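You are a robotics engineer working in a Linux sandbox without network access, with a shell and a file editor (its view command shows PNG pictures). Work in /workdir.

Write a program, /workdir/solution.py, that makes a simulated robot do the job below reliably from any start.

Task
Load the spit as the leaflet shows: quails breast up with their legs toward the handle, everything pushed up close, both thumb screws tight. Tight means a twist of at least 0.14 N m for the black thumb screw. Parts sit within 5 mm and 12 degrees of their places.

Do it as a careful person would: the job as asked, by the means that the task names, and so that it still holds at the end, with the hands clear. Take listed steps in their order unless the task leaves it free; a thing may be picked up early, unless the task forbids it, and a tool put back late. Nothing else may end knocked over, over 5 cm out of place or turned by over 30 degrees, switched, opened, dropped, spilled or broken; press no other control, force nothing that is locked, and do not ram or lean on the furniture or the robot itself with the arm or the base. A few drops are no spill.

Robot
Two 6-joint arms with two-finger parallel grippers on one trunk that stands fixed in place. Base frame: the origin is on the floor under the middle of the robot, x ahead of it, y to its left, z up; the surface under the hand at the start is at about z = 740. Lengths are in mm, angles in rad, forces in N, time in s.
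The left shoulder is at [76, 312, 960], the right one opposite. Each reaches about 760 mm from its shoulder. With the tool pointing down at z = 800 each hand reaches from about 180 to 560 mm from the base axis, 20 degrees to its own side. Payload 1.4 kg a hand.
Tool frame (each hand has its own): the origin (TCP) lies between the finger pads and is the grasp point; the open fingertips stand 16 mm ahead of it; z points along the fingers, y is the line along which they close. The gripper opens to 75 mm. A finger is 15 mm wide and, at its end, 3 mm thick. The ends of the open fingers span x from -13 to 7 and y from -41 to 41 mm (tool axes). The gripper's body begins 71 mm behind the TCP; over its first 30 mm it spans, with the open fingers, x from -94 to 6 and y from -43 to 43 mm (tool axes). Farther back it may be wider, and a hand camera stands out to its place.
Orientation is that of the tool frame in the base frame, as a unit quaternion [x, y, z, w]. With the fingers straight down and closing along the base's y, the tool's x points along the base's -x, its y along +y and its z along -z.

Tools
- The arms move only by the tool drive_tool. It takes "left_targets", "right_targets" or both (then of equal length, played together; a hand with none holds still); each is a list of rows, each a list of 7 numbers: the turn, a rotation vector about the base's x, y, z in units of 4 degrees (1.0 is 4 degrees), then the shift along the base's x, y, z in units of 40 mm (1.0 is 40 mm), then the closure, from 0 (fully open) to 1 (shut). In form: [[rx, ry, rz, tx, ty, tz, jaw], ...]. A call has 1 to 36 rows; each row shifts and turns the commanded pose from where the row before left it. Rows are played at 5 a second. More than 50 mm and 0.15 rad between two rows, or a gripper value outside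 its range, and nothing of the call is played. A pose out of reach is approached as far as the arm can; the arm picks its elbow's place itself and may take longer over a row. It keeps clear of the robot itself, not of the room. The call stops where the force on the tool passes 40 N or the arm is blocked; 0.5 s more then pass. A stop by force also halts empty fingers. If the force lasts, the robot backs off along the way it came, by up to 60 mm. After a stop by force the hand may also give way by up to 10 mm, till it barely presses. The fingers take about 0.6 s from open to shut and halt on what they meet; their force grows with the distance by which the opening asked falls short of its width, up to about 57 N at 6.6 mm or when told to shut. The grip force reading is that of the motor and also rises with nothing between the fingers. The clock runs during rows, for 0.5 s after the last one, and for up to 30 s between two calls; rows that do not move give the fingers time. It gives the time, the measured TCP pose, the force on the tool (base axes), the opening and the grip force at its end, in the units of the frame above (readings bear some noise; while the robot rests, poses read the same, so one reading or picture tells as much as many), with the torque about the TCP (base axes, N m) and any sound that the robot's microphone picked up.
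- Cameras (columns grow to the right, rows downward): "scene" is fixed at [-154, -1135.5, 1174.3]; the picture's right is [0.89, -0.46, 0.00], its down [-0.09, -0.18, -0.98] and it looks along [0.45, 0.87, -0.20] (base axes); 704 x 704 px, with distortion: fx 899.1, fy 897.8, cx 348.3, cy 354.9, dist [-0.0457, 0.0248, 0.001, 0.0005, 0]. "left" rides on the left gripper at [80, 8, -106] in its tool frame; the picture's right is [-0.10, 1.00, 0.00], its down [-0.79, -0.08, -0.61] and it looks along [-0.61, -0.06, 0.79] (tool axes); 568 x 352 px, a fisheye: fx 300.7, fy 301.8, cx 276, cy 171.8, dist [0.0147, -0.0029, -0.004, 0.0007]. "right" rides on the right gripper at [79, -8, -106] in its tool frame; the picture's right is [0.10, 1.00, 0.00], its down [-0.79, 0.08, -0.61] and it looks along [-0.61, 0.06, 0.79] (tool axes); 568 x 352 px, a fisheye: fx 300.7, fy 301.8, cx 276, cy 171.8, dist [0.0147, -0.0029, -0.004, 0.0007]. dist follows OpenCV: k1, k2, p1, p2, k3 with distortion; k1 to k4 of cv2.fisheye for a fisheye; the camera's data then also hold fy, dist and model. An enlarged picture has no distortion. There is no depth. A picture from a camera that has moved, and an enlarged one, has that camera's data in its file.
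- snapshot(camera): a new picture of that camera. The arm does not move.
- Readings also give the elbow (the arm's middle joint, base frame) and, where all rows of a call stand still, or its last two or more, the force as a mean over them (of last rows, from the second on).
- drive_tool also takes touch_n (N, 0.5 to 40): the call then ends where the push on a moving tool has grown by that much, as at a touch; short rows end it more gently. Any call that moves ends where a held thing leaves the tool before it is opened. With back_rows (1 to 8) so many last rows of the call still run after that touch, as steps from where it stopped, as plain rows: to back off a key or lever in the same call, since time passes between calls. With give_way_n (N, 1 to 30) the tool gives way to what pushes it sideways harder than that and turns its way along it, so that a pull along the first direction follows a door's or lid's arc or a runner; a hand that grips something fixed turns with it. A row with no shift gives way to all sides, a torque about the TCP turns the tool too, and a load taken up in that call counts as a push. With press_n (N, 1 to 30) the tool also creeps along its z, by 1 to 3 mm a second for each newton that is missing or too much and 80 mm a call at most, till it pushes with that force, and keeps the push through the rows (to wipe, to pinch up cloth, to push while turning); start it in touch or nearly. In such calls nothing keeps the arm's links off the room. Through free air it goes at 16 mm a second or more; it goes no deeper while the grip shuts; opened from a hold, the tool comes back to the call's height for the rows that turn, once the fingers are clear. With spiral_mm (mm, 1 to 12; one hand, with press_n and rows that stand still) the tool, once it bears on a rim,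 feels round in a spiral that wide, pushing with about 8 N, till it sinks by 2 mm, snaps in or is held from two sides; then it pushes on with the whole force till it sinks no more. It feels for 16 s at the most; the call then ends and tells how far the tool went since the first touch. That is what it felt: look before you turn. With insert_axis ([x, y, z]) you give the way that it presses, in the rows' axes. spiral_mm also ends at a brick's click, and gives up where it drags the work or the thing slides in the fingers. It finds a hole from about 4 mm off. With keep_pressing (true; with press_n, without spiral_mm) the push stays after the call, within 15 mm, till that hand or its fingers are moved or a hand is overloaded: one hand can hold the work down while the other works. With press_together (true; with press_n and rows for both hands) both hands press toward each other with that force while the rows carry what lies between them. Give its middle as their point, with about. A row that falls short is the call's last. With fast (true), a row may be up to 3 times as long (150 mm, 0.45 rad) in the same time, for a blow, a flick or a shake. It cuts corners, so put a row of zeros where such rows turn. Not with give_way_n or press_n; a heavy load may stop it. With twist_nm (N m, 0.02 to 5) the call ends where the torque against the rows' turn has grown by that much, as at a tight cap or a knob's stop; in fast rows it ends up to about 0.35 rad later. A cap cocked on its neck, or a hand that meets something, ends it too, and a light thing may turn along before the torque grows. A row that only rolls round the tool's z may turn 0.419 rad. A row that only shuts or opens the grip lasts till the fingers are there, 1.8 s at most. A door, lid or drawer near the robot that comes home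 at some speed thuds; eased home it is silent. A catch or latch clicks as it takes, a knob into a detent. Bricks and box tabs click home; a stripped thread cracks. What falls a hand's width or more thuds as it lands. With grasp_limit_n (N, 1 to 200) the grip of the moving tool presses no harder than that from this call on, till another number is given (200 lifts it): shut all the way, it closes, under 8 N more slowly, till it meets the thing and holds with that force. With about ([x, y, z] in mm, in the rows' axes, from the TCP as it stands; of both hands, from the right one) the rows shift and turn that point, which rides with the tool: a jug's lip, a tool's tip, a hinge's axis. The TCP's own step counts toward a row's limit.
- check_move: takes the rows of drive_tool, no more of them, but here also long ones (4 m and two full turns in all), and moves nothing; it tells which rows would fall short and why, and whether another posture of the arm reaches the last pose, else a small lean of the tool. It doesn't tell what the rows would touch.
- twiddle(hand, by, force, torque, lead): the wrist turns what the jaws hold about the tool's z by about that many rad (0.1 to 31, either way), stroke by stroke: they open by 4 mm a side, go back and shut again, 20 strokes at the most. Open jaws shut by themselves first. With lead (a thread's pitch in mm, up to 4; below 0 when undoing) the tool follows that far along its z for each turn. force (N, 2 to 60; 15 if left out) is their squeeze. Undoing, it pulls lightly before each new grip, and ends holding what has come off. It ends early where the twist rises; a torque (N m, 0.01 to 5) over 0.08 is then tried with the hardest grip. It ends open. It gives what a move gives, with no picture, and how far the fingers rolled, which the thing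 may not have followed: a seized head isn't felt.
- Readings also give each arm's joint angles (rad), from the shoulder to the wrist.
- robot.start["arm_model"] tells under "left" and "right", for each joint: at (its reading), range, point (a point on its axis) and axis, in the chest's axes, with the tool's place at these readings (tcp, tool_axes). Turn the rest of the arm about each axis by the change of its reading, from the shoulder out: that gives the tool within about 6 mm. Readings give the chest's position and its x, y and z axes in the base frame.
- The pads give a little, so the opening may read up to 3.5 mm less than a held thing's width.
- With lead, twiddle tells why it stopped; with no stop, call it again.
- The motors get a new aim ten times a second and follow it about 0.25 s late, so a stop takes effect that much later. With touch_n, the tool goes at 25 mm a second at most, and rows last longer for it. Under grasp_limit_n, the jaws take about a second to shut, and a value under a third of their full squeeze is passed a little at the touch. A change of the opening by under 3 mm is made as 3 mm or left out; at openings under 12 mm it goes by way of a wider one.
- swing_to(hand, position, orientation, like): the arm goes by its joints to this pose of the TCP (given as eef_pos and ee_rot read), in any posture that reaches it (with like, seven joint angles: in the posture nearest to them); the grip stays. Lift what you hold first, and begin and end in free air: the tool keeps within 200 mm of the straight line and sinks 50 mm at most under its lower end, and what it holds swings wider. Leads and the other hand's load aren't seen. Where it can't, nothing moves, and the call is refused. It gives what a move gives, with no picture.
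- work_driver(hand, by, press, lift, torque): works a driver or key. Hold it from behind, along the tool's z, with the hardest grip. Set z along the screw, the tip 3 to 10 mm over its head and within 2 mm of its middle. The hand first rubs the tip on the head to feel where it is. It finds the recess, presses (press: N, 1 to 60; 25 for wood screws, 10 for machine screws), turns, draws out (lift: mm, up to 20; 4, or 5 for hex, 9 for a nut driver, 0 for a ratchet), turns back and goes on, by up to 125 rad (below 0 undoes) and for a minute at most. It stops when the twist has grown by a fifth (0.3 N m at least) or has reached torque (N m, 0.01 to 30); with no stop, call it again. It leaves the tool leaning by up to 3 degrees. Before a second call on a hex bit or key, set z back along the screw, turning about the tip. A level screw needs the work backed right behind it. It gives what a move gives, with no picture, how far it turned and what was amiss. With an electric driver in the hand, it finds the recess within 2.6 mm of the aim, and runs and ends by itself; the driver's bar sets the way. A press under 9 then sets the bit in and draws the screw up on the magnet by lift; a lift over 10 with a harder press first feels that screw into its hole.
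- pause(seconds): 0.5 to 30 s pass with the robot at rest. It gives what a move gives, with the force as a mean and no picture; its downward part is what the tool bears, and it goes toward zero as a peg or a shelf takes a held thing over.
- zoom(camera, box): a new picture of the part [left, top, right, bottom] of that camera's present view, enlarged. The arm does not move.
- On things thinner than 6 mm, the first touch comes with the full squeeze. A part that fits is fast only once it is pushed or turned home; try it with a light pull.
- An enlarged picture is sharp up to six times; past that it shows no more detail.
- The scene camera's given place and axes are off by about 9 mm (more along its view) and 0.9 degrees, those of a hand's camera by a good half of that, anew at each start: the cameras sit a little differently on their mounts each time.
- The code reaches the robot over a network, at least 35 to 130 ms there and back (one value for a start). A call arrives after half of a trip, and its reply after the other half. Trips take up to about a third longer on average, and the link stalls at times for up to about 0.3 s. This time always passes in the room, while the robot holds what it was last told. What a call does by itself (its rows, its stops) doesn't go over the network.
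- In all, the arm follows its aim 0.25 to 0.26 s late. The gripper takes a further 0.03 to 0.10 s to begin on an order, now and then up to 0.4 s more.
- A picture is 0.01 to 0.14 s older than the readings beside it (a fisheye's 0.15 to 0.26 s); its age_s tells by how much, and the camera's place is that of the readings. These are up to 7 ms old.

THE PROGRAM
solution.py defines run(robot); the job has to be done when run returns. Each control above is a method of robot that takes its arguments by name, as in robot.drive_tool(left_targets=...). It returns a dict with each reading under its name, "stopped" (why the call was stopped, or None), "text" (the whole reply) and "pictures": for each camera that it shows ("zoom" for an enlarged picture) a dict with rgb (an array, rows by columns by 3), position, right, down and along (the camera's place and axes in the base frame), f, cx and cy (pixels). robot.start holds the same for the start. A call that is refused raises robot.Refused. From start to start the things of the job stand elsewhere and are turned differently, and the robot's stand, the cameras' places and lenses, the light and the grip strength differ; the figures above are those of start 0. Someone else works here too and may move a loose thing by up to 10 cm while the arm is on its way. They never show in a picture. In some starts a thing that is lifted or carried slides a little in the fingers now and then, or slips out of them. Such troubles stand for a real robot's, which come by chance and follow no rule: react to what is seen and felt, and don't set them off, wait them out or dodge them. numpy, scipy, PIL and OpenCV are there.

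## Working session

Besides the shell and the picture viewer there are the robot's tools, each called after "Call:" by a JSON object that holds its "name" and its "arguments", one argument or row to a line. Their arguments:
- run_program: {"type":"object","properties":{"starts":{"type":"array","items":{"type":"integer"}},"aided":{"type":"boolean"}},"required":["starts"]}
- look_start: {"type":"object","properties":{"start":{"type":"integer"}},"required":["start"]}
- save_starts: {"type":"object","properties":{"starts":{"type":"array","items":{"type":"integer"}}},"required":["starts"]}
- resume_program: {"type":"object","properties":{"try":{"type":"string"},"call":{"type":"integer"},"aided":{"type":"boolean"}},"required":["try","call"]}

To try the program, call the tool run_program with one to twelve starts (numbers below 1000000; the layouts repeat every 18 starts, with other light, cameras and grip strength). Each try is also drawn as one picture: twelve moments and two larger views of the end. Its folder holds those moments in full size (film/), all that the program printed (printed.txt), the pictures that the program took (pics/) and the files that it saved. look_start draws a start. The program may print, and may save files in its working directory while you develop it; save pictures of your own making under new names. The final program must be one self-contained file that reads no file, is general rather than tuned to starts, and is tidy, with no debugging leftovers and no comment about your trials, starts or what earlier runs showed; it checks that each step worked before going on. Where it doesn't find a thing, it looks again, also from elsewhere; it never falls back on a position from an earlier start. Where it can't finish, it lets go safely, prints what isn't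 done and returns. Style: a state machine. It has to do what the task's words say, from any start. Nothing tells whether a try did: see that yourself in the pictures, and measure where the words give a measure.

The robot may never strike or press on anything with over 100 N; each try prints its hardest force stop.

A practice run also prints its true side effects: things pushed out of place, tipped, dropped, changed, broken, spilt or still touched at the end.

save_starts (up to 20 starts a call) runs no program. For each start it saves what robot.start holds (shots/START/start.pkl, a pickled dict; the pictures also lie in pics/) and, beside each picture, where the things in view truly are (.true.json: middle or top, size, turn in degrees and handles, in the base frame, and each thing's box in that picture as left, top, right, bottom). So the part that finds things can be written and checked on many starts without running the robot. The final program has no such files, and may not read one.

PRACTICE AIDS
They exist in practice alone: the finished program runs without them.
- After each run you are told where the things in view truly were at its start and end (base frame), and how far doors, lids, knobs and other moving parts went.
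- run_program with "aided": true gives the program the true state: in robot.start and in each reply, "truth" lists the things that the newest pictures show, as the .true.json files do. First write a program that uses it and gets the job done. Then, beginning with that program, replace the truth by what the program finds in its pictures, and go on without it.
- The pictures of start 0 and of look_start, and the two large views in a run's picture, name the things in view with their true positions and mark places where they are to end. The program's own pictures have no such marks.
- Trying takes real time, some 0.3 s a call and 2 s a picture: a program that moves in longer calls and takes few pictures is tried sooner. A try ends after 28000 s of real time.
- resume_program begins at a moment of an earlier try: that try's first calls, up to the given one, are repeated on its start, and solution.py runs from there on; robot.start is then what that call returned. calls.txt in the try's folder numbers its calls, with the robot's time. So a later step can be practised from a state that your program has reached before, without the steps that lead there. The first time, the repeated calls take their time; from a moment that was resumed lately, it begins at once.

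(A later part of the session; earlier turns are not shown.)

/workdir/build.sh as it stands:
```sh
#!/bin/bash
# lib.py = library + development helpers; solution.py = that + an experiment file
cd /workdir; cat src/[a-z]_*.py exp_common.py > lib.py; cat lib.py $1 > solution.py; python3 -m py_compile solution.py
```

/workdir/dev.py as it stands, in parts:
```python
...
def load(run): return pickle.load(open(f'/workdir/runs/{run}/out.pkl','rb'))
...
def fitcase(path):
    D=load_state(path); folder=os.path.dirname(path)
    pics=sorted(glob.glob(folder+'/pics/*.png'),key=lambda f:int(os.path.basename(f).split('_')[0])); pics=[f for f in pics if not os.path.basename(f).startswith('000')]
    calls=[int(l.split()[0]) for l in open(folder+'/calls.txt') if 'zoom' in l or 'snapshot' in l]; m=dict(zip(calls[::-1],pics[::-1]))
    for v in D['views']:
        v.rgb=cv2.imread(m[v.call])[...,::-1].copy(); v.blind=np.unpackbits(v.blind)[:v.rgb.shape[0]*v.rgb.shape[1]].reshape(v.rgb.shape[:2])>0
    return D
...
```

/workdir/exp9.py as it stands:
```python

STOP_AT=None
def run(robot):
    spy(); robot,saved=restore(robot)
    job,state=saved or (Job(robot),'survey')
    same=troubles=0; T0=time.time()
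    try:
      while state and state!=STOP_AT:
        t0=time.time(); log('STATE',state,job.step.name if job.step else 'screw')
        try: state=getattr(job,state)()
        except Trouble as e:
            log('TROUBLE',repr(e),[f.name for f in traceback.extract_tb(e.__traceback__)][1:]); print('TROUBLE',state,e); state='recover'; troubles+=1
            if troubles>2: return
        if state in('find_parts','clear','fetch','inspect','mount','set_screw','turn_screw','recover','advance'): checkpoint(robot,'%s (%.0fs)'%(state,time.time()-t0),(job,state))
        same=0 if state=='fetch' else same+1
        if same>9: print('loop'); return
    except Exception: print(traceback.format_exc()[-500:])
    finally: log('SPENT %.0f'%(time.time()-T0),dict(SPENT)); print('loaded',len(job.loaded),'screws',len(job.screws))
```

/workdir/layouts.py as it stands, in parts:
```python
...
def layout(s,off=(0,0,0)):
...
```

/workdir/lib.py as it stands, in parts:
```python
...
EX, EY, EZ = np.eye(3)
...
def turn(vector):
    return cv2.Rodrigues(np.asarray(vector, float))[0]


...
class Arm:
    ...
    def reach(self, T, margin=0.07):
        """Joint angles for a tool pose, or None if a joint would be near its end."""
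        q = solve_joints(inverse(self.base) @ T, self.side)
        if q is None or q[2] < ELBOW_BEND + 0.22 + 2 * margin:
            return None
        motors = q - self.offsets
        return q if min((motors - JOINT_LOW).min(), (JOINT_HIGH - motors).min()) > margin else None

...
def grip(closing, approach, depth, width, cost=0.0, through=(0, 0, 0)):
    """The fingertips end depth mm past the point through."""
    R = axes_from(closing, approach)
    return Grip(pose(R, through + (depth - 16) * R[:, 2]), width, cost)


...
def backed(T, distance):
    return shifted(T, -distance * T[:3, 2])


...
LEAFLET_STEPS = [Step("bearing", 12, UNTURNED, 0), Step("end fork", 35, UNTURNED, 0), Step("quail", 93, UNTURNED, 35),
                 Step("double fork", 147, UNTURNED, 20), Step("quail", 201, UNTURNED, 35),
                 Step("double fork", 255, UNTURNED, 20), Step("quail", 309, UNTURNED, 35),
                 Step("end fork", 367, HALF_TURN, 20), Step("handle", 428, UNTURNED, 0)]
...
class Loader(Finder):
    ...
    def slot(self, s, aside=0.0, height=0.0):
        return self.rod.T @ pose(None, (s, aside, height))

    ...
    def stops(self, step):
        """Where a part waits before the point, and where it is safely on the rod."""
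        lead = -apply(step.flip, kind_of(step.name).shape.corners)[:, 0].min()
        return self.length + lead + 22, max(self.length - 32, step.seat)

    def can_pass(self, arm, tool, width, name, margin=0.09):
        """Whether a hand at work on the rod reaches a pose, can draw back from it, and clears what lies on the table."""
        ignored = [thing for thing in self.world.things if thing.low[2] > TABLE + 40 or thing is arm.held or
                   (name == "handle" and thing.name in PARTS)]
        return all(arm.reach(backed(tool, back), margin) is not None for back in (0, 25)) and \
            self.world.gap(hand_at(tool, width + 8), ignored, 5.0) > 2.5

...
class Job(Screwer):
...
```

```bash
cd /workdir && cat src/c_calib.py src/e_fit.py; ls runs | tail -5; ls runs/$(ls runs | tail -1) | head -20; df -h . | tail -1
```

```text
# ---------------------------------------------------------------------------
# Self-calibration: bundle adjustment of the hand cameras' pictures
# ---------------------------------------------------------------------------
CALIBRATION_SPREAD = np.r_[deg([1.5, 1.0, 1.0, 3.0, 3.0, 3.0]), deg([0.5, 0.5, 0.5]), 4.0, 4.0, 9.0,
                           deg([0.4, 0.4, 0.4]), 2.5, 2.5, 2.5, 0.3]
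POSE_SLACK = np.r_[deg([0.1, 0.1, 0.1]), 0.5, 0.5, 0.5]


def hand_in_picture(views):
    """Mask of the dark hand, which stays put while the rest of the picture changes."""
    brightest = np.percentile([view.rgb.max(2) for view in views], 80, axis=0)
    level = 0.62 * np.median(brightest[:100])
    return cv2.dilate((brightest < level).astype(np.uint8), np.ones((21, 21), np.uint8)) > 0


def feature_tracks(views):
    """Features matched over the views: for each sighting its view, its track and its ray."""
    sift = cv2.SIFT_create(1200, contrastThreshold=0.012)
    rays, marks = [], []
    for view in views:
        keys, descriptors = sift.detectAndCompute(cv2.cvtColor(view.rgb, cv2.COLOR_RGB2GRAY),
                                                  (~view.blind).astype(np.uint8))
        rays.append(view.local_rays(np.array([key.pt for key in keys]) - 0.25))
        marks.append(np.sqrt(descriptors / descriptors.sum(1, keepdims=True)))
    parent = {}

    def root(key):
        while parent.setdefault(key, key) != key:
            key = parent[key]
        return key

    for i, j in itertools.combinations(range(len(views)), 2):
        likeness = marks[i] @ marks[j].T
        a, b = np.arange(len(likeness)), likeness.argmax(1)
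        best, mutual = likeness[a, b], likeness.argmax(0)[b] == a
        likeness[a, b] = 0
        normals = unit(np.cross(rays[i] @ views[i].T[:3, :3].T, views[i].eye - views[j].eye))
        off_plane = np.abs((normals * (rays[j][b] @ views[j].T[:3, :3].T)).sum(1))
        keep = mutual & (1 - best < 0.64 * (1 - likeness.max(1))) & (off_plane < 0.22)
        a, b = a[keep], b[keep]
        if len(a) < 12:
            continue
        _, good = cv2.findEssentialMat(rays[i][a, :2] / rays[i][a, 2:], rays[j][b, :2] / rays[j][b, 2:],
                                       np.eye(3), cv2.RANSAC, 0.999, 0.004)
        if good is not None and good.sum() >= 12:
            for x, y in zip(a[good.ravel() > 0], b[good.ravel() > 0]):
                parent[root((i, x))] = root((j, y))
    groups = {}
    for key in list(parent):
        groups.setdefault(root(key), []).append(key)
    tracks = [g for g in groups.values() if len(g) >= 3 and len({i for i, _ in g}) == len(g)]
    sightings = [(i, n, rays[i][k]) for n, track in enumerate(tracks) for i, k in track]
    if len(tracks) < 100:
        raise Trouble("too few features to calibrate the arms")
    return tuple(np.array(column) for column in zip(*sightings))


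def summed(index, values, count):
    total = np.zeros((count,) + values.shape[1:])
    np.add.at(total, index, values)
    return total


def calibrate(arms, shots):
    """Fits the arms' calibration to shots (arm, motors, play, view) and corrects the views' poses."""
    views = [shot[3] for shot in shots]
    cam, track, rays = feature_tracks(views)
    cams, tracks, size = len(views), track.max() + 1, len(CALIBRATION_SPREAD)

    def predicted(shot, nudge=0.0):
        arm, motors, play, _ = shot
        arm = copy.copy(arm)
        arm.set_calibration(arm.calibration + nudge)
        return arm.tool_at(arm.joints_for(motors, play)) @ arm.mount

    def sight_lines():
        T = np.array([view.T for view in views])[cam]
        return T[:, :3, 3], np.einsum("nij,nj->ni", T[:, :3, :3], rays)

    eyes, lines = sight_lines()
    across = np.eye(3) - lines[:, :, None] * lines[:, None, :]
    points = np.linalg.solve(summed(track, across, tracks) + 1e-9 * np.eye(3),
                             summed(track, across @ eyes[..., None], tracks))[..., 0]
    for scale in np.repeat([0.06, 0.02, 0.008, 0.003, 0.0015], 4):
        eyes, lines = sight_lines()
        distance = norm(points[track] - eyes)
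        toward = (points[track] - eyes) / distance[:, None]
        error = (toward - lines)[..., None]
        weight = (1 / (0.7 * scale * (1 + (norm(error[..., 0]) / scale) ** 2)) ** 2)[:, None, None]
        by_point = (np.eye(3) - toward[:, :, None] * toward[:, None, :]) / distance[:, None, None]
        by_cam = np.concatenate([skew(lines), -by_point], 2)
        point_t, cam_t = weight * by_point.transpose(0, 2, 1), weight * by_cam.transpose(0, 2, 1)
        point_inverse = np.linalg.inv(summed(track, point_t @ by_point, tracks) + 1e-4 * np.eye(3))
        point_slope = summed(track, point_t @ error, tracks)
        mixed = np.zeros((tracks, cams, 6, 3))
        mixed[track, cam] = cam_t @ by_point
        mixed = mixed.reshape(tracks, cams * 6, 3)
        reduced = mixed @ point_inverse
        cam_matrix = block_diag(*summed(cam, cam_t @ by_cam, cams)) - np.tensordot(reduced, mixed, ([0, 2], [0, 2]))
        cam_slope = summed(cam, cam_t @ error, cams).ravel() - (reduced @ point_slope).sum(0).ravel()

        tie = np.zeros((cams * 6, cams * 6 + size * len(arms)))
        tie[:, :cams * 6] = np.eye(cams * 6)
        gap = np.zeros(cams * 6)
        for i, shot in enumerate(shots):
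            T = predicted(shot)
            gap[6 * i:6 * i + 6] = difference(views[i].T, T)
            for k, nudge in enumerate(np.diag(CALIBRATION_SPREAD * 1e-3)):
                change = difference(predicted(shot, nudge), T) / nudge[k]
                tie[6 * i:6 * i + 6, cams * 6 + size * arms.index(shot[0]) + k] = -change
        slack = np.tile(POSE_SLACK, cams)
        tie_weight = 1 / slack ** 2 / (1 + (gap / slack / 3) ** 2)
        prior = np.tile(CALIBRATION_SPREAD ** -2, len(arms))
        step = -np.linalg.solve(
            block_diag(cam_matrix, np.diag(prior)) + tie.T @ (tie_weight[:, None] * tie),
            np.r_[cam_slope, prior * np.concatenate([arm.calibration for arm in arms])] + tie.T @ (tie_weight * gap))
        points -= (point_inverse @ (point_slope + (step[:cams * 6] @ mixed)[..., None]))[..., 0]
        for view, change in zip(views, step[:cams * 6].reshape(-1, 6)):
            view.T = pose(turn(change[:3]) @ view.T[:3, :3], view.eye + change[3:])
        for arm, change in zip(arms, step[cams * 6:].reshape(-1, size)):
            arm.set_calibration(arm.calibration + change)
    return gap.reshape(-1, 6), np.bincount(cam[norm(error[..., 0]) < 0.004], minlength=cams)


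SURVEY_JOINTS = np.array([
    (-0.8, 0.0, 2.1, 0.8, 1.1, 1.7), (-0.35, 0.3, 1.85, 0.3, 1.3, 0.6), (-0.35, 0.55, 1.4, 1.0, 1.05, 0.8),
    (-0.2, 0.6, 1.4, 1.0, 1.0, 1.7), (-0.1, -0.1, 2.15, 0.35, 1.2, 0.5), (-0.2, -0.05, 1.9, 0.8, 1.15, -0.2),
    (0.1, 0.8, 0.9, 1.2, 1.1, -0.5), (-0.4, 0.8, 0.9, 1.4, 1.7, -1.7), (0.0, 0.2, 1.7, 0.7, 1.7, -0.7),
    (0.0, 0.6, 1.4, 1.0, 2.1, -1.7), (0.4, 0.5, 1.5, 0.8, 2.0, -1.4), (0.6, -0.1, 2.1, 1.0, 1.7, -1.4),
    (0.65, 0.1, 2.0, 0.75, 2.3, -0.2), (0.4, 0.7, 1.1, 1.4, 1.9, -0.3), (0.35, 0.5, 1.1, 1.3, 1.9, 0.9),
    (0.35, -0.3, 2.35, 0.45, 2.1, 0.8), (-0.1, 0.1, 1.7, 1.35, 1.6, 0.1)])


def survey(arms):
    """Both hands look over the table from many postures; returns the shots."""
    def shoot(arm):
        view = arm.snapshot()
        return arm, arm.motors, arm.play, view

    shots = [shoot(arm) for arm in arms]
    for q in SURVEY_JOINTS:
        paths = {arm: arm.joint_path(q) for arm in arms}
        drive({arm: arm.rows_to(arm.aims_along(path + path[-1:]), itertools.repeat(FULL_OPENING))
               for arm, path in paths.items()})
        shots += [shoot(arm) for arm in arms]
    for arm in arms:
        views = [shot[3] for shot in shots if shot[0] is arm]
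        blind = hand_in_picture(views)
        for view in views:
            view.blind = blind
    return shots


# ---------------------------------------------------------------------------
# Fitting shapes to the edges in pictures
# ---------------------------------------------------------------------------
def sample(image, pixels):
    flat = np.asarray(pixels, np.float32).reshape(-1, pixels.shape[-2], 2)
    return cv2.remap(image, flat, None, cv2.INTER_LINEAR, borderMode=cv2.BORDER_REPLICATE).reshape(
        pixels.shape[:-1] + image.shape[2:])


def edges_in_view(shape, T, view):
    """The visible edge points: places, pixels and the edges' normals in the picture."""
    points, tangents = shape.outline(apply(inverse(T), view.eye))
    points = apply(T, points)
    pixels = view.project(points)
    along = view.project(points + 0.5 * tangents @ T[:3, :3].T) - pixels
    keep = view.shows(pixels, 4) & (norm(along) > 0.12 * view.scale(T[:3, 3]))
    for thing in view.screens:
        keep[keep] = ~thing.hides(points[keep], view.eye)
    return points[keep], pixels[keep], unit(along[keep])[:, ::-1] * [1, -1]


def edge_offsets(view, pixels, normals, span):
    """For each pixel, how far along its normal the likeliest edge lies, and how clear that edge is."""
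    blur = max(0.9, span / 7)
    steps = np.arange(-np.ceil(span / blur * 1.5), np.ceil(span / blur * 1.5) + 1) * blur / 1.5
    slopes = sample(view.slopes(blur), pixels[:, None] + steps[:, None] * normals[:, None]).reshape(
        len(pixels), len(steps), 2, 3)
    across = norm(np.einsum("nskc,nk->nsc", slopes, normals))
    aslant = norm(np.einsum("nskc,nk->nsc", slopes, normals[:, ::-1] * [1, -1]))
    strength = np.maximum(across - 1.5 * aslant, 0)
    before, here, after = across[:, :-2], across[:, 1:-1], across[:, 2:]
    clear = (strength ** 2 / (strength ** 2 + FAINT_EDGE ** 2))[:, 1:-1] * ((here > before) & (here >= after))
    best = (clear * (strength[:, 1:-1] + 1e-6) ** 0.25 * np.exp(-(steps[1:-1] / span) ** 2 * 1.5)).argmax(1)
    before, here, after, clear = (a[np.arange(len(best)), best] for a in (before, here, after, clear))
    finer = np.clip((after - before) / np.maximum(4 * here - 2 * before - 2 * after, 1e-9), -0.5, 0.5)
    return steps[best + 1] + finer * blur / 1.5, clear


FAINT_EDGE = 0.012


def fit(shape, T, views, spread, spans=(3, 2.5, 1.8, 1.2, 0.8), view_slack=0.9):
    """Pose near T at which the shape's edges match the views, and the share of its edges that were found.

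    spread is how far the pose may stray: turns about and shifts along the shape's axes."""
    first = T
    shifts = np.zeros((len(views), 2))
    found = 0.0
    for span in spans:
        size = 6 + shifts.size
        weights = np.r_[np.asarray(spread, float) ** -2, np.full(shifts.size, view_slack ** -2)]
        matrix = np.diag(weights)
        slope = -weights * np.r_[difference(inverse(first) @ T, np.eye(4)), shifts.ravel()]
        lines = []
        for i, view in enumerate(views):
            points, pixels, normals = edges_in_view(shape, T, view)
            if len(points) < 8:
                continue
            scale = view.scale(T[:3, 3])
            offsets, clear = edge_offsets(view, pixels + shifts[i] * scale, normals, max(span * scale, 2.0))
            moved = np.stack([((view.project(points + axis) - pixels) * normals).sum(1) for axis in T[:3, :3].T], 1)
            rows = np.zeros((len(points), size))
            rows[:, :3], rows[:, 3:6] = np.cross(apply(inverse(T), points), moved) / scale, moved / scale
            rows[:, 6 + 2 * i:8 + 2 * i] = normals
            lines.append(np.c_[rows, offsets / scale, clear, np.full(len(points), max(0.35 * span, 0.8 / scale))])
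        if not lines:
            return T, 0.0
        lines = np.concatenate(lines)
        rows, offsets, clear, noise = lines[:, :size], *lines[:, size:].T
        step = np.zeros(size)
        for _ in range(4):
            agree = clear / (1 + ((offsets - rows @ step) / noise) ** 2) ** 2
            weighted = rows.T * agree / (3 * noise) ** 2
            step = np.linalg.solve(matrix + weighted @ rows, slope + weighted @ offsets)
        T = T @ pose(turn(step[:3]), step[3:6])
        shifts += step[6:].reshape(-1, 2)
        found = np.mean(clear * (np.abs(offsets - rows @ step) < 1.5 * noise))
    return T, found


@functools.lru_cache(maxsize=14)
def edge_maps(view, shrink):
    """For eight edge directions, how near each pixel of the shrunk picture is to such an edge, less the clutter."""
    blind = view.blind[::shrink, ::shrink]
    slopes = view.slopes(0.9 * shrink)[::shrink, ::shrink].reshape(*blind.shape, 2, 3)
    channel = (slopes ** 2).sum(2).argmax(2)
    slope = np.take_along_axis(slopes, channel[..., None, None], 3)[..., 0]
    strength, angle = cv2.cartToPolar(slope[..., 0], slope[..., 1])
    pixels = np.stack(np.meshgrid(*map(np.arange, blind.shape[::-1])), -1)
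    way = np.dstack([np.cos(angle), np.sin(angle)])
    crest = (strength >= sample(strength, pixels + way)) & (strength >= sample(strength, pixels - way))
    faint = max(FAINT_EDGE * 1.3, 3.5 * float(np.median(strength)))
    clear = (crest & ~blind) * strength ** 2 / (strength ** 2 + faint ** 2)
    maps = []
    for k in range(8):
        near = clear * cv2.pow(np.cos(angle - k * np.pi / 8), 14)
        near = cv2.GaussianBlur(cv2.dilate(near, np.ones((3, 3), np.uint8)), (0, 0), 0.8)
        maps.append(np.pad(100 * (near - 0.7 * cv2.blur(near, (31, 31))), 1).round().astype(np.int8))
    return np.array(maps)


def grid(reach, step=2.0):
    """Shifts that fill a box with the given half sizes."""
    axes = [np.arange(-(r // step), r // step + 1) * step for r in reach]
    return np.stack(np.meshgrid(*axes), -1).reshape(-1, 3)


def match(shape, T, shifts, views):
    """How well the shape's edges match the views at T, for each of the shifts."""
    total, weight = np.zeros(len(shifts)), 1e-9
    for view in views:
        _, pixels, normals = edges_in_view(shape, T, view)
        if len(pixels) < 8:
            continue
        every = len(pixels) // 90 + 1
        shrink = max(1, int(view.scale(T[:3, 3]) / 1.2))
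        maps = edge_maps(view, shrink)
        moves = np.rint((view.project(T[:3, 3] + shifts) - view.project(T[:3, 3])) / shrink).clip(-999, 999).astype(int)
        _, first, back = np.unique(moves @ [1, 2048], return_index=True, return_inverse=True)
        spots, moves = np.rint(pixels[::every] / shrink).astype(np.int32) + 1, moves[first].astype(np.int32)
        bins = np.rint(np.arctan2(normals[::every, 1], normals[::every, 0]) * 8 / np.pi).astype(int) % 8
        _, height, width = maps.shape
        rows = (spots[:, 1:] + moves[:, 1]).clip(0, height - 1) + (bins[:, None] * height).astype(np.int32)
        scores = maps.take(rows * width + (spots[:, :1] + moves[:, 0]).clip(0, width - 1))
        total += scores.sum(0, dtype=np.int32)[back] * (0.01 * len(pixels) / len(spots))
        weight += len(pixels)
    return total / weight


def search(shape, guesses, shifts, views, spread, best_of=3, **options):
    """The best fit among the guesses, each tried with all the shifts."""
    tried = []
    for T in guesses:
        scores = match(shape, T, shifts, views) - 0.001 * norm(shifts)
        tried.append((scores.max(), shifted(T, shifts[scores.argmax()])))
    tried.sort(key=lambda entry: -entry[0])
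    return max((fit(shape, T, views, spread, **options) for _, T in tried[:best_of]), key=lambda result: result[1])
039_start9
040_start7
041_start7
042_start7
043_start7
calls.txt
f0259_fit_at_spot_be.pkl
f0259_observe.jpg
f0259_observe_be.pkl
f0269_fit_at_spot_be.pkl
f0269_observe.jpg
f0269_observe_be.pkl
f0284_fit_at_spot.jpg
f0284_fit_at_spot_be.pkl
f0293_fit_at_spot_be.pkl
f0302_fit_at_spot.jpg
f0302_fit_at_spot_be.pkl
f0310_observe.jpg
f0310_observe_be.pkl
f0315_take.jpg
f0315_take_be.pkl
f0321_check_hold.jpg
f0321_check_hold_be.pkl
f0326_check_hold.jpg
f0326_check_hold_be.pkl
/dev/vda        252G  5.6G   76G   7% /
```

```bash
cd /workdir && ./build.sh exp9.py && cat > t10.py <<'E'
from layouts import *
for s in map(int,sys.argv[1:]):
    j0=layout(s); job=Job.__new__(Job); job.__dict__.update(j0.__dict__); job.screws=[]
    step=LEAFLET_STEPS[-1]; waiting,safe=job.stops(step)
    print(s,job.rod.place,waiting,safe)
    for arm in job.arms:
      for way in (1,-1):
        for roll in (0,.15,.4,.6,np.pi/4,1.0,1.2,1.42,np.pi/2):
            row=[]
            for lean in (-.6,-.3,0,.3,.6):
              for x in (8,):
                o=grip(turn(roll * EX) @ EY * -way, turn(roll * EX) @ turn(lean * EY) @ -EZ, 7, 27,0,(x,0,0))
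                r=all(arm.reach(backed(job.slot(k)@o.T,b),.1) is not None for k in np.linspace(waiting,safe-8,4) for b in (0,25))
                c=all(job.can_pass(arm,job.slot(k)@o.T,27,'handle',.1) for k in np.linspace(waiting,safe-8,4))
                row.append('ok' if c else 'hit' if r else '-')
            if set(row)!={'-'}: print(' ',arm.name,way,'%.2f'%roll,row)
E
python3 t10.py 2 12 13 17
```

```text
2 [590. 290. 820.] 523.0 428
  left 1 1.20 ['ok', '-', '-', '-', '-']
  left 1 1.42 ['ok', 'ok', '-', '-', '-']
  left 1 1.57 ['ok', '-', '-', '-', '-']
  right 1 0.15 ['-', '-', '-', 'ok', 'ok']
  right 1 0.40 ['-', '-', 'ok', 'ok', 'ok']
  right 1 0.60 ['-', 'ok', 'ok', 'ok', 'ok']
  right 1 0.79 ['ok', 'ok', 'ok', 'ok', 'ok']
  right 1 1.00 ['ok', 'ok', 'ok', 'ok', 'ok']
  right 1 1.20 ['ok', 'ok', 'ok', 'ok', 'ok']
  right 1 1.42 ['ok', 'ok', '-', '-', '-']
  right 1 1.57 ['ok', '-', '-', '-', '-']
  right -1 0.15 ['-', '-', 'ok', 'ok', 'ok']
  right -1 0.40 ['-', 'ok', 'ok', 'ok', 'ok']
  right -1 0.60 ['-', 'ok', 'ok', 'ok', 'ok']
  right -1 0.79 ['-', 'ok', 'ok', 'ok', 'ok']
  right -1 1.00 ['-', 'ok', 'ok', 'ok', 'ok']
  right -1 1.20 ['-', 'ok', 'ok', 'ok', 'ok']
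  right -1 1.42 ['ok', '-', '-', '-', 'ok']
12 [640. 340. 820.] 523.0 428
  left 1 1.20 ['ok', 'ok', '-', '-', '-']
  left 1 1.42 ['ok', 'ok', '-', '-', '-']
  right 1 0.40 ['-', '-', '-', 'ok', 'ok']
  right 1 0.60 ['-', '-', 'ok', 'ok', 'ok']
  right 1 0.79 ['-', 'ok', 'ok', 'ok', 'ok']
  right 1 1.00 ['-', 'ok', 'ok', 'ok', 'ok']
  right 1 1.20 ['-', 'ok', 'ok', 'ok', 'ok']
  right 1 1.42 ['ok', 'ok', 'ok', 'ok', 'ok']
  right 1 1.57 ['ok', 'ok', '-', '-', '-']
  right -1 0.40 ['-', '-', 'ok', 'ok', 'ok']
  right -1 0.60 ['-', '-', 'ok', 'ok', 'ok']
  right -1 0.79 ['-', '-', 'ok', 'ok', 'ok']
  right -1 1.00 ['-', 'ok', 'ok', 'ok', 'ok']
  right -1 1.20 ['-', 'ok', 'ok', 'ok', 'ok']
  right -1 1.42 ['ok', 'ok', 'ok', 'ok', 'ok']
  right -1 1.57 ['-', '-', '-', '-', 'ok']
13 [590. 340. 820.] 523.0 428
  left 1 1.00 ['ok', '-', '-', '-', '-']
  left 1 1.20 ['ok', 'ok', '-', '-', '-']
  left 1 1.42 ['ok', 'ok', 'ok', '-', '-']
  left 1 1.57 ['ok', 'ok', 'ok', '-', '-']
  left -1 1.00 ['ok', '-', '-', '-', '-']
  left -1 1.20 ['ok', '-', '-', '-', '-']
  left -1 1.42 ['ok', '-', '-', '-', '-']
  left -1 1.57 ['ok', '-', '-', '-', '-']
  right 1 0.15 ['-', '-', '-', '-', 'ok']
  right 1 0.40 ['-', '-', 'ok', 'ok', 'ok']
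  right 1 0.60 ['-', 'ok', 'ok', 'ok', 'ok']
  right 1 0.79 ['-', 'ok', 'ok', 'ok', 'ok']
  right 1 1.00 ['ok', 'ok', 'ok', 'ok', 'ok']
  right 1 1.20 ['ok', 'ok', 'ok', 'ok', 'ok']
  right 1 1.42 ['ok', 'ok', 'ok', '-', '-']
  right 1 1.57 ['ok', '-', '-', '-', '-']
  right -1 0.15 ['-', '-', '-', 'ok', 'ok']
  right -1 0.40 ['-', '-', 'ok', 'ok', 'ok']
  right -1 0.60 ['-', '-', 'ok', 'ok', 'ok']
  right -1 0.79 ['-', '-', 'ok', 'ok', 'ok']
  right -1 1.00 ['-', '-', 'ok', 'ok', 'ok']
  right -1 1.20 ['-', 'ok', 'ok', 'ok', 'ok']
  right -1 1.42 ['ok', '-', '-', '-', 'ok']
17 [590. 190. 820.] 523.0 428
  right 1 0.15 ['-', '-', 'ok', 'ok', '-']
  right 1 0.40 ['ok', 'ok', 'ok', 'ok', 'ok']
  right 1 0.60 ['ok', 'ok', 'ok', 'ok', 'ok']
  right 1 0.79 ['ok', 'ok', 'ok', 'ok', 'ok']
  right 1 1.00 ['ok', 'ok', 'ok', 'ok', 'ok']
  right 1 1.20 ['ok', 'ok', 'ok', 'ok', 'ok']
  right 1 1.42 ['ok', '-', '-', '-', '-']
  right -1 0.15 ['-', 'ok', 'ok', '-', '-']
  right -1 0.40 ['ok', 'ok', 'ok', 'ok', 'ok']
  right -1 0.60 ['ok', 'ok', 'ok', 'ok', 'ok']
  right -1 0.79 ['ok', 'ok', 'ok', 'ok', 'ok']
  right -1 1.00 ['ok', 'ok', 'ok', 'ok', 'ok']
  right -1 1.20 ['ok', 'ok', 'ok', 'ok', 'ok']
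  right -1 1.42 ['-', '-', '-', '-', 'ok']
```

```bash
cd /workdir && cat > t10.py <<'E'
from layouts import *
for s in map(int,sys.argv[1:]):
    j0=layout(s); job=Job.__new__(Job); job.__dict__.update(j0.__dict__); job.screws=[]
    step=LEAFLET_STEPS[-1]; waiting,safe=job.stops(step)
    print(s,job.rod.place,waiting,safe)
    for arm in job.arms:
      for way in (1,-1):
        for roll in (0,.08,np.pi/2-.08,np.pi/2):
          for x in (8,):
            row=[]
            for lean in np.arange(-8,9)*.15:
                o=grip(turn(roll * EX) @ EY * -way, turn(roll * EX) @ turn(lean * EY) @ -EZ, 7, 27,0,(x,0,0))
                r=all(arm.reach(backed(job.slot(k)@o.T,b),.1) is not None for k in np.linspace(waiting,safe-8,4) for b in (0,25))
                c=all(job.can_pass(arm,job.slot(k)@o.T,27,'handle',.1) for k in np.linspace(waiting,safe-8,4))
                if r: row.append('%.2f%s'%(lean,'' if c else 'hit'))
            if row: print(' ',arm.name,way,'%.2f'%roll,x,*row)
E
python3 t10.py 2 12 13 14 17 9 3; grep -h handle o1.txt o2.txt
```

```text
2 [590. 290. 820.] 523.0 428
  left 1 1.49 8 -0.75 -0.60 -0.45
  left 1 1.57 8 -0.60 -0.45
  left -1 1.49 8 -1.20hit -1.05 -0.90
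  left -1 1.57 8 -1.05 -0.90
  right 1 1.49 8 -0.75 -0.60 -0.45
  right 1 1.57 8 -0.75 -0.60
  right -1 1.49 8 -0.75 0.75 0.90 1.05
  right -1 1.57 8 0.90 1.05
12 [640. 340. 820.] 523.0 428
  left 1 1.49 8 -0.60 -0.45 -0.30
  left 1 1.57 8 -0.45
  left -1 1.49 8 -1.05 -0.90
  right 1 1.49 8 -0.60 -0.45 -0.30 -0.15 0.00 0.75 0.90 1.05 1.20
  right 1 1.57 8 -0.60 -0.45 -0.30 1.05 1.20
  right -1 1.49 8 -0.75 -0.60 -0.45 -0.30 0.30 0.45 0.60 0.75 0.90 1.05 1.20
  right -1 1.57 8 -0.75 0.60 0.75 0.90 1.05 1.20
13 [590. 340. 820.] 523.0 428
  left 1 1.49 8 -1.05 -0.90 -0.75 -0.60 -0.45 -0.30 -0.15 0.00
  left 1 1.57 8 -1.05 -0.90 -0.75 -0.60 -0.45 -0.30 -0.15 0.00
  left -1 1.49 8 -1.20 -1.05 -0.90 -0.75 -0.60 -0.45
  left -1 1.57 8 -1.20 -1.05 -0.90 -0.75 -0.60 -0.45
  right 1 0.08 8 0.75 0.90
  right 1 1.49 8 -0.60 -0.45 -0.30 1.20
  right 1 1.57 8 -0.60 -0.45
  right -1 0.08 8 0.45 0.60
  right -1 1.49 8 -0.60 0.75 0.90 1.05 1.20
  right -1 1.57 8 0.90 1.05 1.20
14 [590. 240. 820.] 523.0 428
  right 1 1.49 8 -0.75 -0.60
  right 1 1.57 8 -0.75
  right -1 1.49 8 0.75 0.90 1.05
  right -1 1.57 8 0.90 1.05
17 [590. 190. 820.] 523.0 428
  right 1 1.49 8 -0.90 -0.75 -0.60
  right 1 1.57 8 -0.90
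  right -1 1.49 8 0.60 0.75 0.90
  right -1 1.57 8 0.90
9 [540. 140. 820.] 523.0 428
  right 1 0.00 8 -0.45 -0.30 -0.15 0.00 0.15 0.30
  right 1 0.08 8 -0.60 -0.45 -0.30 -0.15 0.00 0.15 0.30 0.45
  right 1 1.49 8 -0.90
  right -1 0.00 8 -0.60 -0.45 -0.30 -0.15 0.00
  right -1 0.08 8 -0.75 -0.60 -0.45 -0.30 -0.15 0.00 0.15 0.30
  right -1 1.49 8 0.75
3 [540. 240. 820.] 523.0 428
  left 1 1.49 8 -0.75 -0.60
  left -1 1.49 8 -1.20 -1.05
  right 1 0.00 8 0.00 0.15 0.30 0.45 0.60
  right 1 0.08 8 -0.15 0.00 0.15 0.30 0.45 0.60 0.75
  right 1 1.49 8 -0.75
  right -1 0.00 8 -0.15 0.00 0.15 0.30 0.45 0.60
  right -1 0.08 8 -0.45 -0.30 -0.15 0.00 0.15 0.30 0.45 0.60 0.75
  right -1 1.49 8 0.90
0 handle [ 510. -325.] mounts 48 c1.2 takes 24 0.5  t 0.0 0.1 0.0
1 handle [ 591. -343.] mounts 68 cinf takes 8 0.7 -> [ 470. -235.] c0.6 t 0.0 0.2 1.6
2 handle [ 592. -299.] mounts 32 cinf takes 8 0.8 -> [ 400. -410.] cinf t 0.0 0.1 3.9
3 handle [ 637. -360.] mounts 56 c1.2 takes 24 0.9  t 0.0 0.1 0.0
4 handle [ 321. -194.] mounts 44 c0.9 takes 24 0.5  t 0.0 0.2 0.0
5 handle [ 491. -357.] mounts 56 c0.3 takes 24 0.4  t 0.0 0.2 0.0
6 handle [ 430. -166.] mounts 56 cinf takes 8 0.5 -> [ 400. -130.] c0.1 t 0.0 0.2 0.0
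7 handle [ 598. -269.] mounts 48 c1.0 takes 24 0.8  t 0.0 0.2 0.0
8 handle [518. -45.] mounts 48 cinf takes 8 2.0 -> [ 470. -200.] c0.5 t 0.0 1.6 1.6
9 handle [ 626. -556.] mounts 48 cinf takes 8 1.3 -> [ 400. -130.] c0.3 t 0.0 0.2 0.0
10 handle [476.  68.] mounts 56 cinf takes 8 0.5 -> [470. -25.] c0.6 t 0.0 0.2 1.1
11 handle [ 499. -347.] mounts 52 c0.2 takes 24 0.4  t 0.0 0.1 0.0
12 handle [ 599. -263.] mounts 36 c2.7 takes 24 0.8  t 0.0 0.1 0.0
13 handle [ 429. -375.] mounts 36 cinf takes 8 0.4 -> [ 400. -375.] cinf t 0.0 0.2 4.3
14 handle [ 696. -381.] mounts 32 cinf takes 8 2.8 -> [540. -95.] cinf t 0.0 2.1 3.6
15 handle [ 481. -214.] mounts 56 c0.1 takes 24 0.4  t 0.0 0.2 0.0
16 handle [ 553. -439.] mounts 52 c0.6 takes 24 0.7  t 0.0 0.2 0.0
17 handle [ 634. -146.] mounts 32 cinf takes 0 99.0  t 0.0 2.1 0.0
```

```bash
cd /workdir && ls start0/pics v | head -60; python3 - <<'E'
import json
for t in json.load(open('shots/0/pics/000_scene.true.json')) if True else []:
    print(t)
E
ls runs/*/ | grep -c . ; ls runs/*/*_ha.pkl 2>/dev/null | head
```

```text
start0/pics:
000_left.json
000_left.png
000_right.json
000_right.png
000_scene.json
000_scene.png

v:
a.png
a.txt
b.png
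b.txt
m.png
m1.png
m2.png
qc.pkl
qm.pkl
survey_5357.pkl
z1.png
z2.png
time_s
things
750
runs/042_start7/f0145_fit_at_spot_ha.pkl
```

```bash
cd /workdir && python3 - <<'E'
import json
for t in json.load(open('shots/0/pics/000_scene.true.json'))['things']:
    print(t)
E
cat > t11.py <<'E'
from dev import *
D=fitcase('runs/042_start7/f0145_fit_at_spot_ha.pkl')
cv2.imwrite('v/a.png',np.hstack([cv2.resize(v.rgb[...,::-1],(600,600)) for v in D['views']]))
E
python3 t11.py
```

```text
{'name': 'brass spit bearing', 'centre': [511.0, 169.0, 755.0], 'size': [24.0, 30.0, 30.0], 'yaw': 16.0, 'tilt': 0, 'foot_top_z': [740.0, 770.0], 'box': [335, 393, 357, 413]}
{'name': 'end fork', 'centre': [451.0, 513.0, 756.0], 'size': [57.0, 28.0, 32.0], 'yaw': 167.0, 'tilt': 0, 'foot_top_z': [740.0, 772.0], 'box': [227, 355, 257, 373]}
{'name': 'raw quail', 'centre': [371.0, 22.0, 771.0], 'size': [94.0, 58.0, 54.0], 'yaw': -87.0, 'tilt': 0, 'foot_top_z': [744.0, 798.0], 'box': [281, 406, 330, 451]}
{'name': 'double fork', 'centre': [498.0, 107.0, 751.0], 'size': [84.0, 28.0, 22.0], 'yaw': -167.0, 'tilt': 0, 'foot_top_z': [740.0, 762.0], 'box': [333, 407, 380, 425]}
{'name': 'raw quail', 'centre': [367.0, -104.0, 771.0], 'size': [94.0, 58.0, 54.0], 'yaw': -96.0, 'tilt': 0, 'foot_top_z': [744.0, 798.0], 'box': [318, 429, 366, 478]}
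{'name': 'double fork', 'centre': [611.0, 239.0, 751.0], 'size': [84.0, 28.0, 22.0], 'yaw': 86.0, 'tilt': 0, 'foot_top_z': [740.0, 762.0], 'box': [362, 382, 393, 397]}
{'name': 'raw quail', 'centre': [365.0, -230.0, 771.0], 'size': [94.0, 58.0, 54.0], 'yaw': -88.0, 'tilt': 0, 'foot_top_z': [744.0, 798.0], 'box': [356, 456, 418, 511]}
{'name': 'end fork', 'centre': [319.0, 260.0, 756.0], 'size': [57.0, 28.0, 32.0], 'yaw': 17.0, 'tilt': 0, 'foot_top_z': [740.0, 772.0], 'box': [203, 394, 239, 416]}
{'name': 'wooden spit handle', 'centre': [510.0, -325.0, 753.0], 'size': [100.0, 27.0, 27.0], 'yaw': 177.0, 'tilt': 0, 'foot_top_z': [740.0, 767.0], 'box': [491, 486, 570, 520]}
{'name': 'black thumb screw', 'centre': [380.0, 168.0, 753.0], 'size': [25.0, 25.0, 41.0], 'yaw': 109.0, 'tilt': 90, 'foot_top_z': [736.0, 769.0], 'box': [266, 404, 289, 421]}
{'name': 'black thumb screw', 'centre': [410.0, 574.0, 753.0], 'size': [25.0, 25.0, 41.0], 'yaw': 107.0, 'tilt': 90, 'foot_top_z': [739.0, 766.0]}
{'name': 'thumb screw holder', 'centre': [340.0, 415.0, 749.0], 'size': [110.0, 50.0, 18.0], 'yaw': -90.0, 'tilt': 0, 'foot_top_z': [740.0, 758.0], 'box': [202, 378, 227, 397]}
{'name': 'steel quail tray', 'centre': [368.0, -103.0, 747.0], 'size': [400.0, 115.0, 14.0], 'yaw': -91.0, 'tilt': 0, 'foot_top_z': [740.0, 754.0], 'box': [257, 426, 456, 532]}
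```

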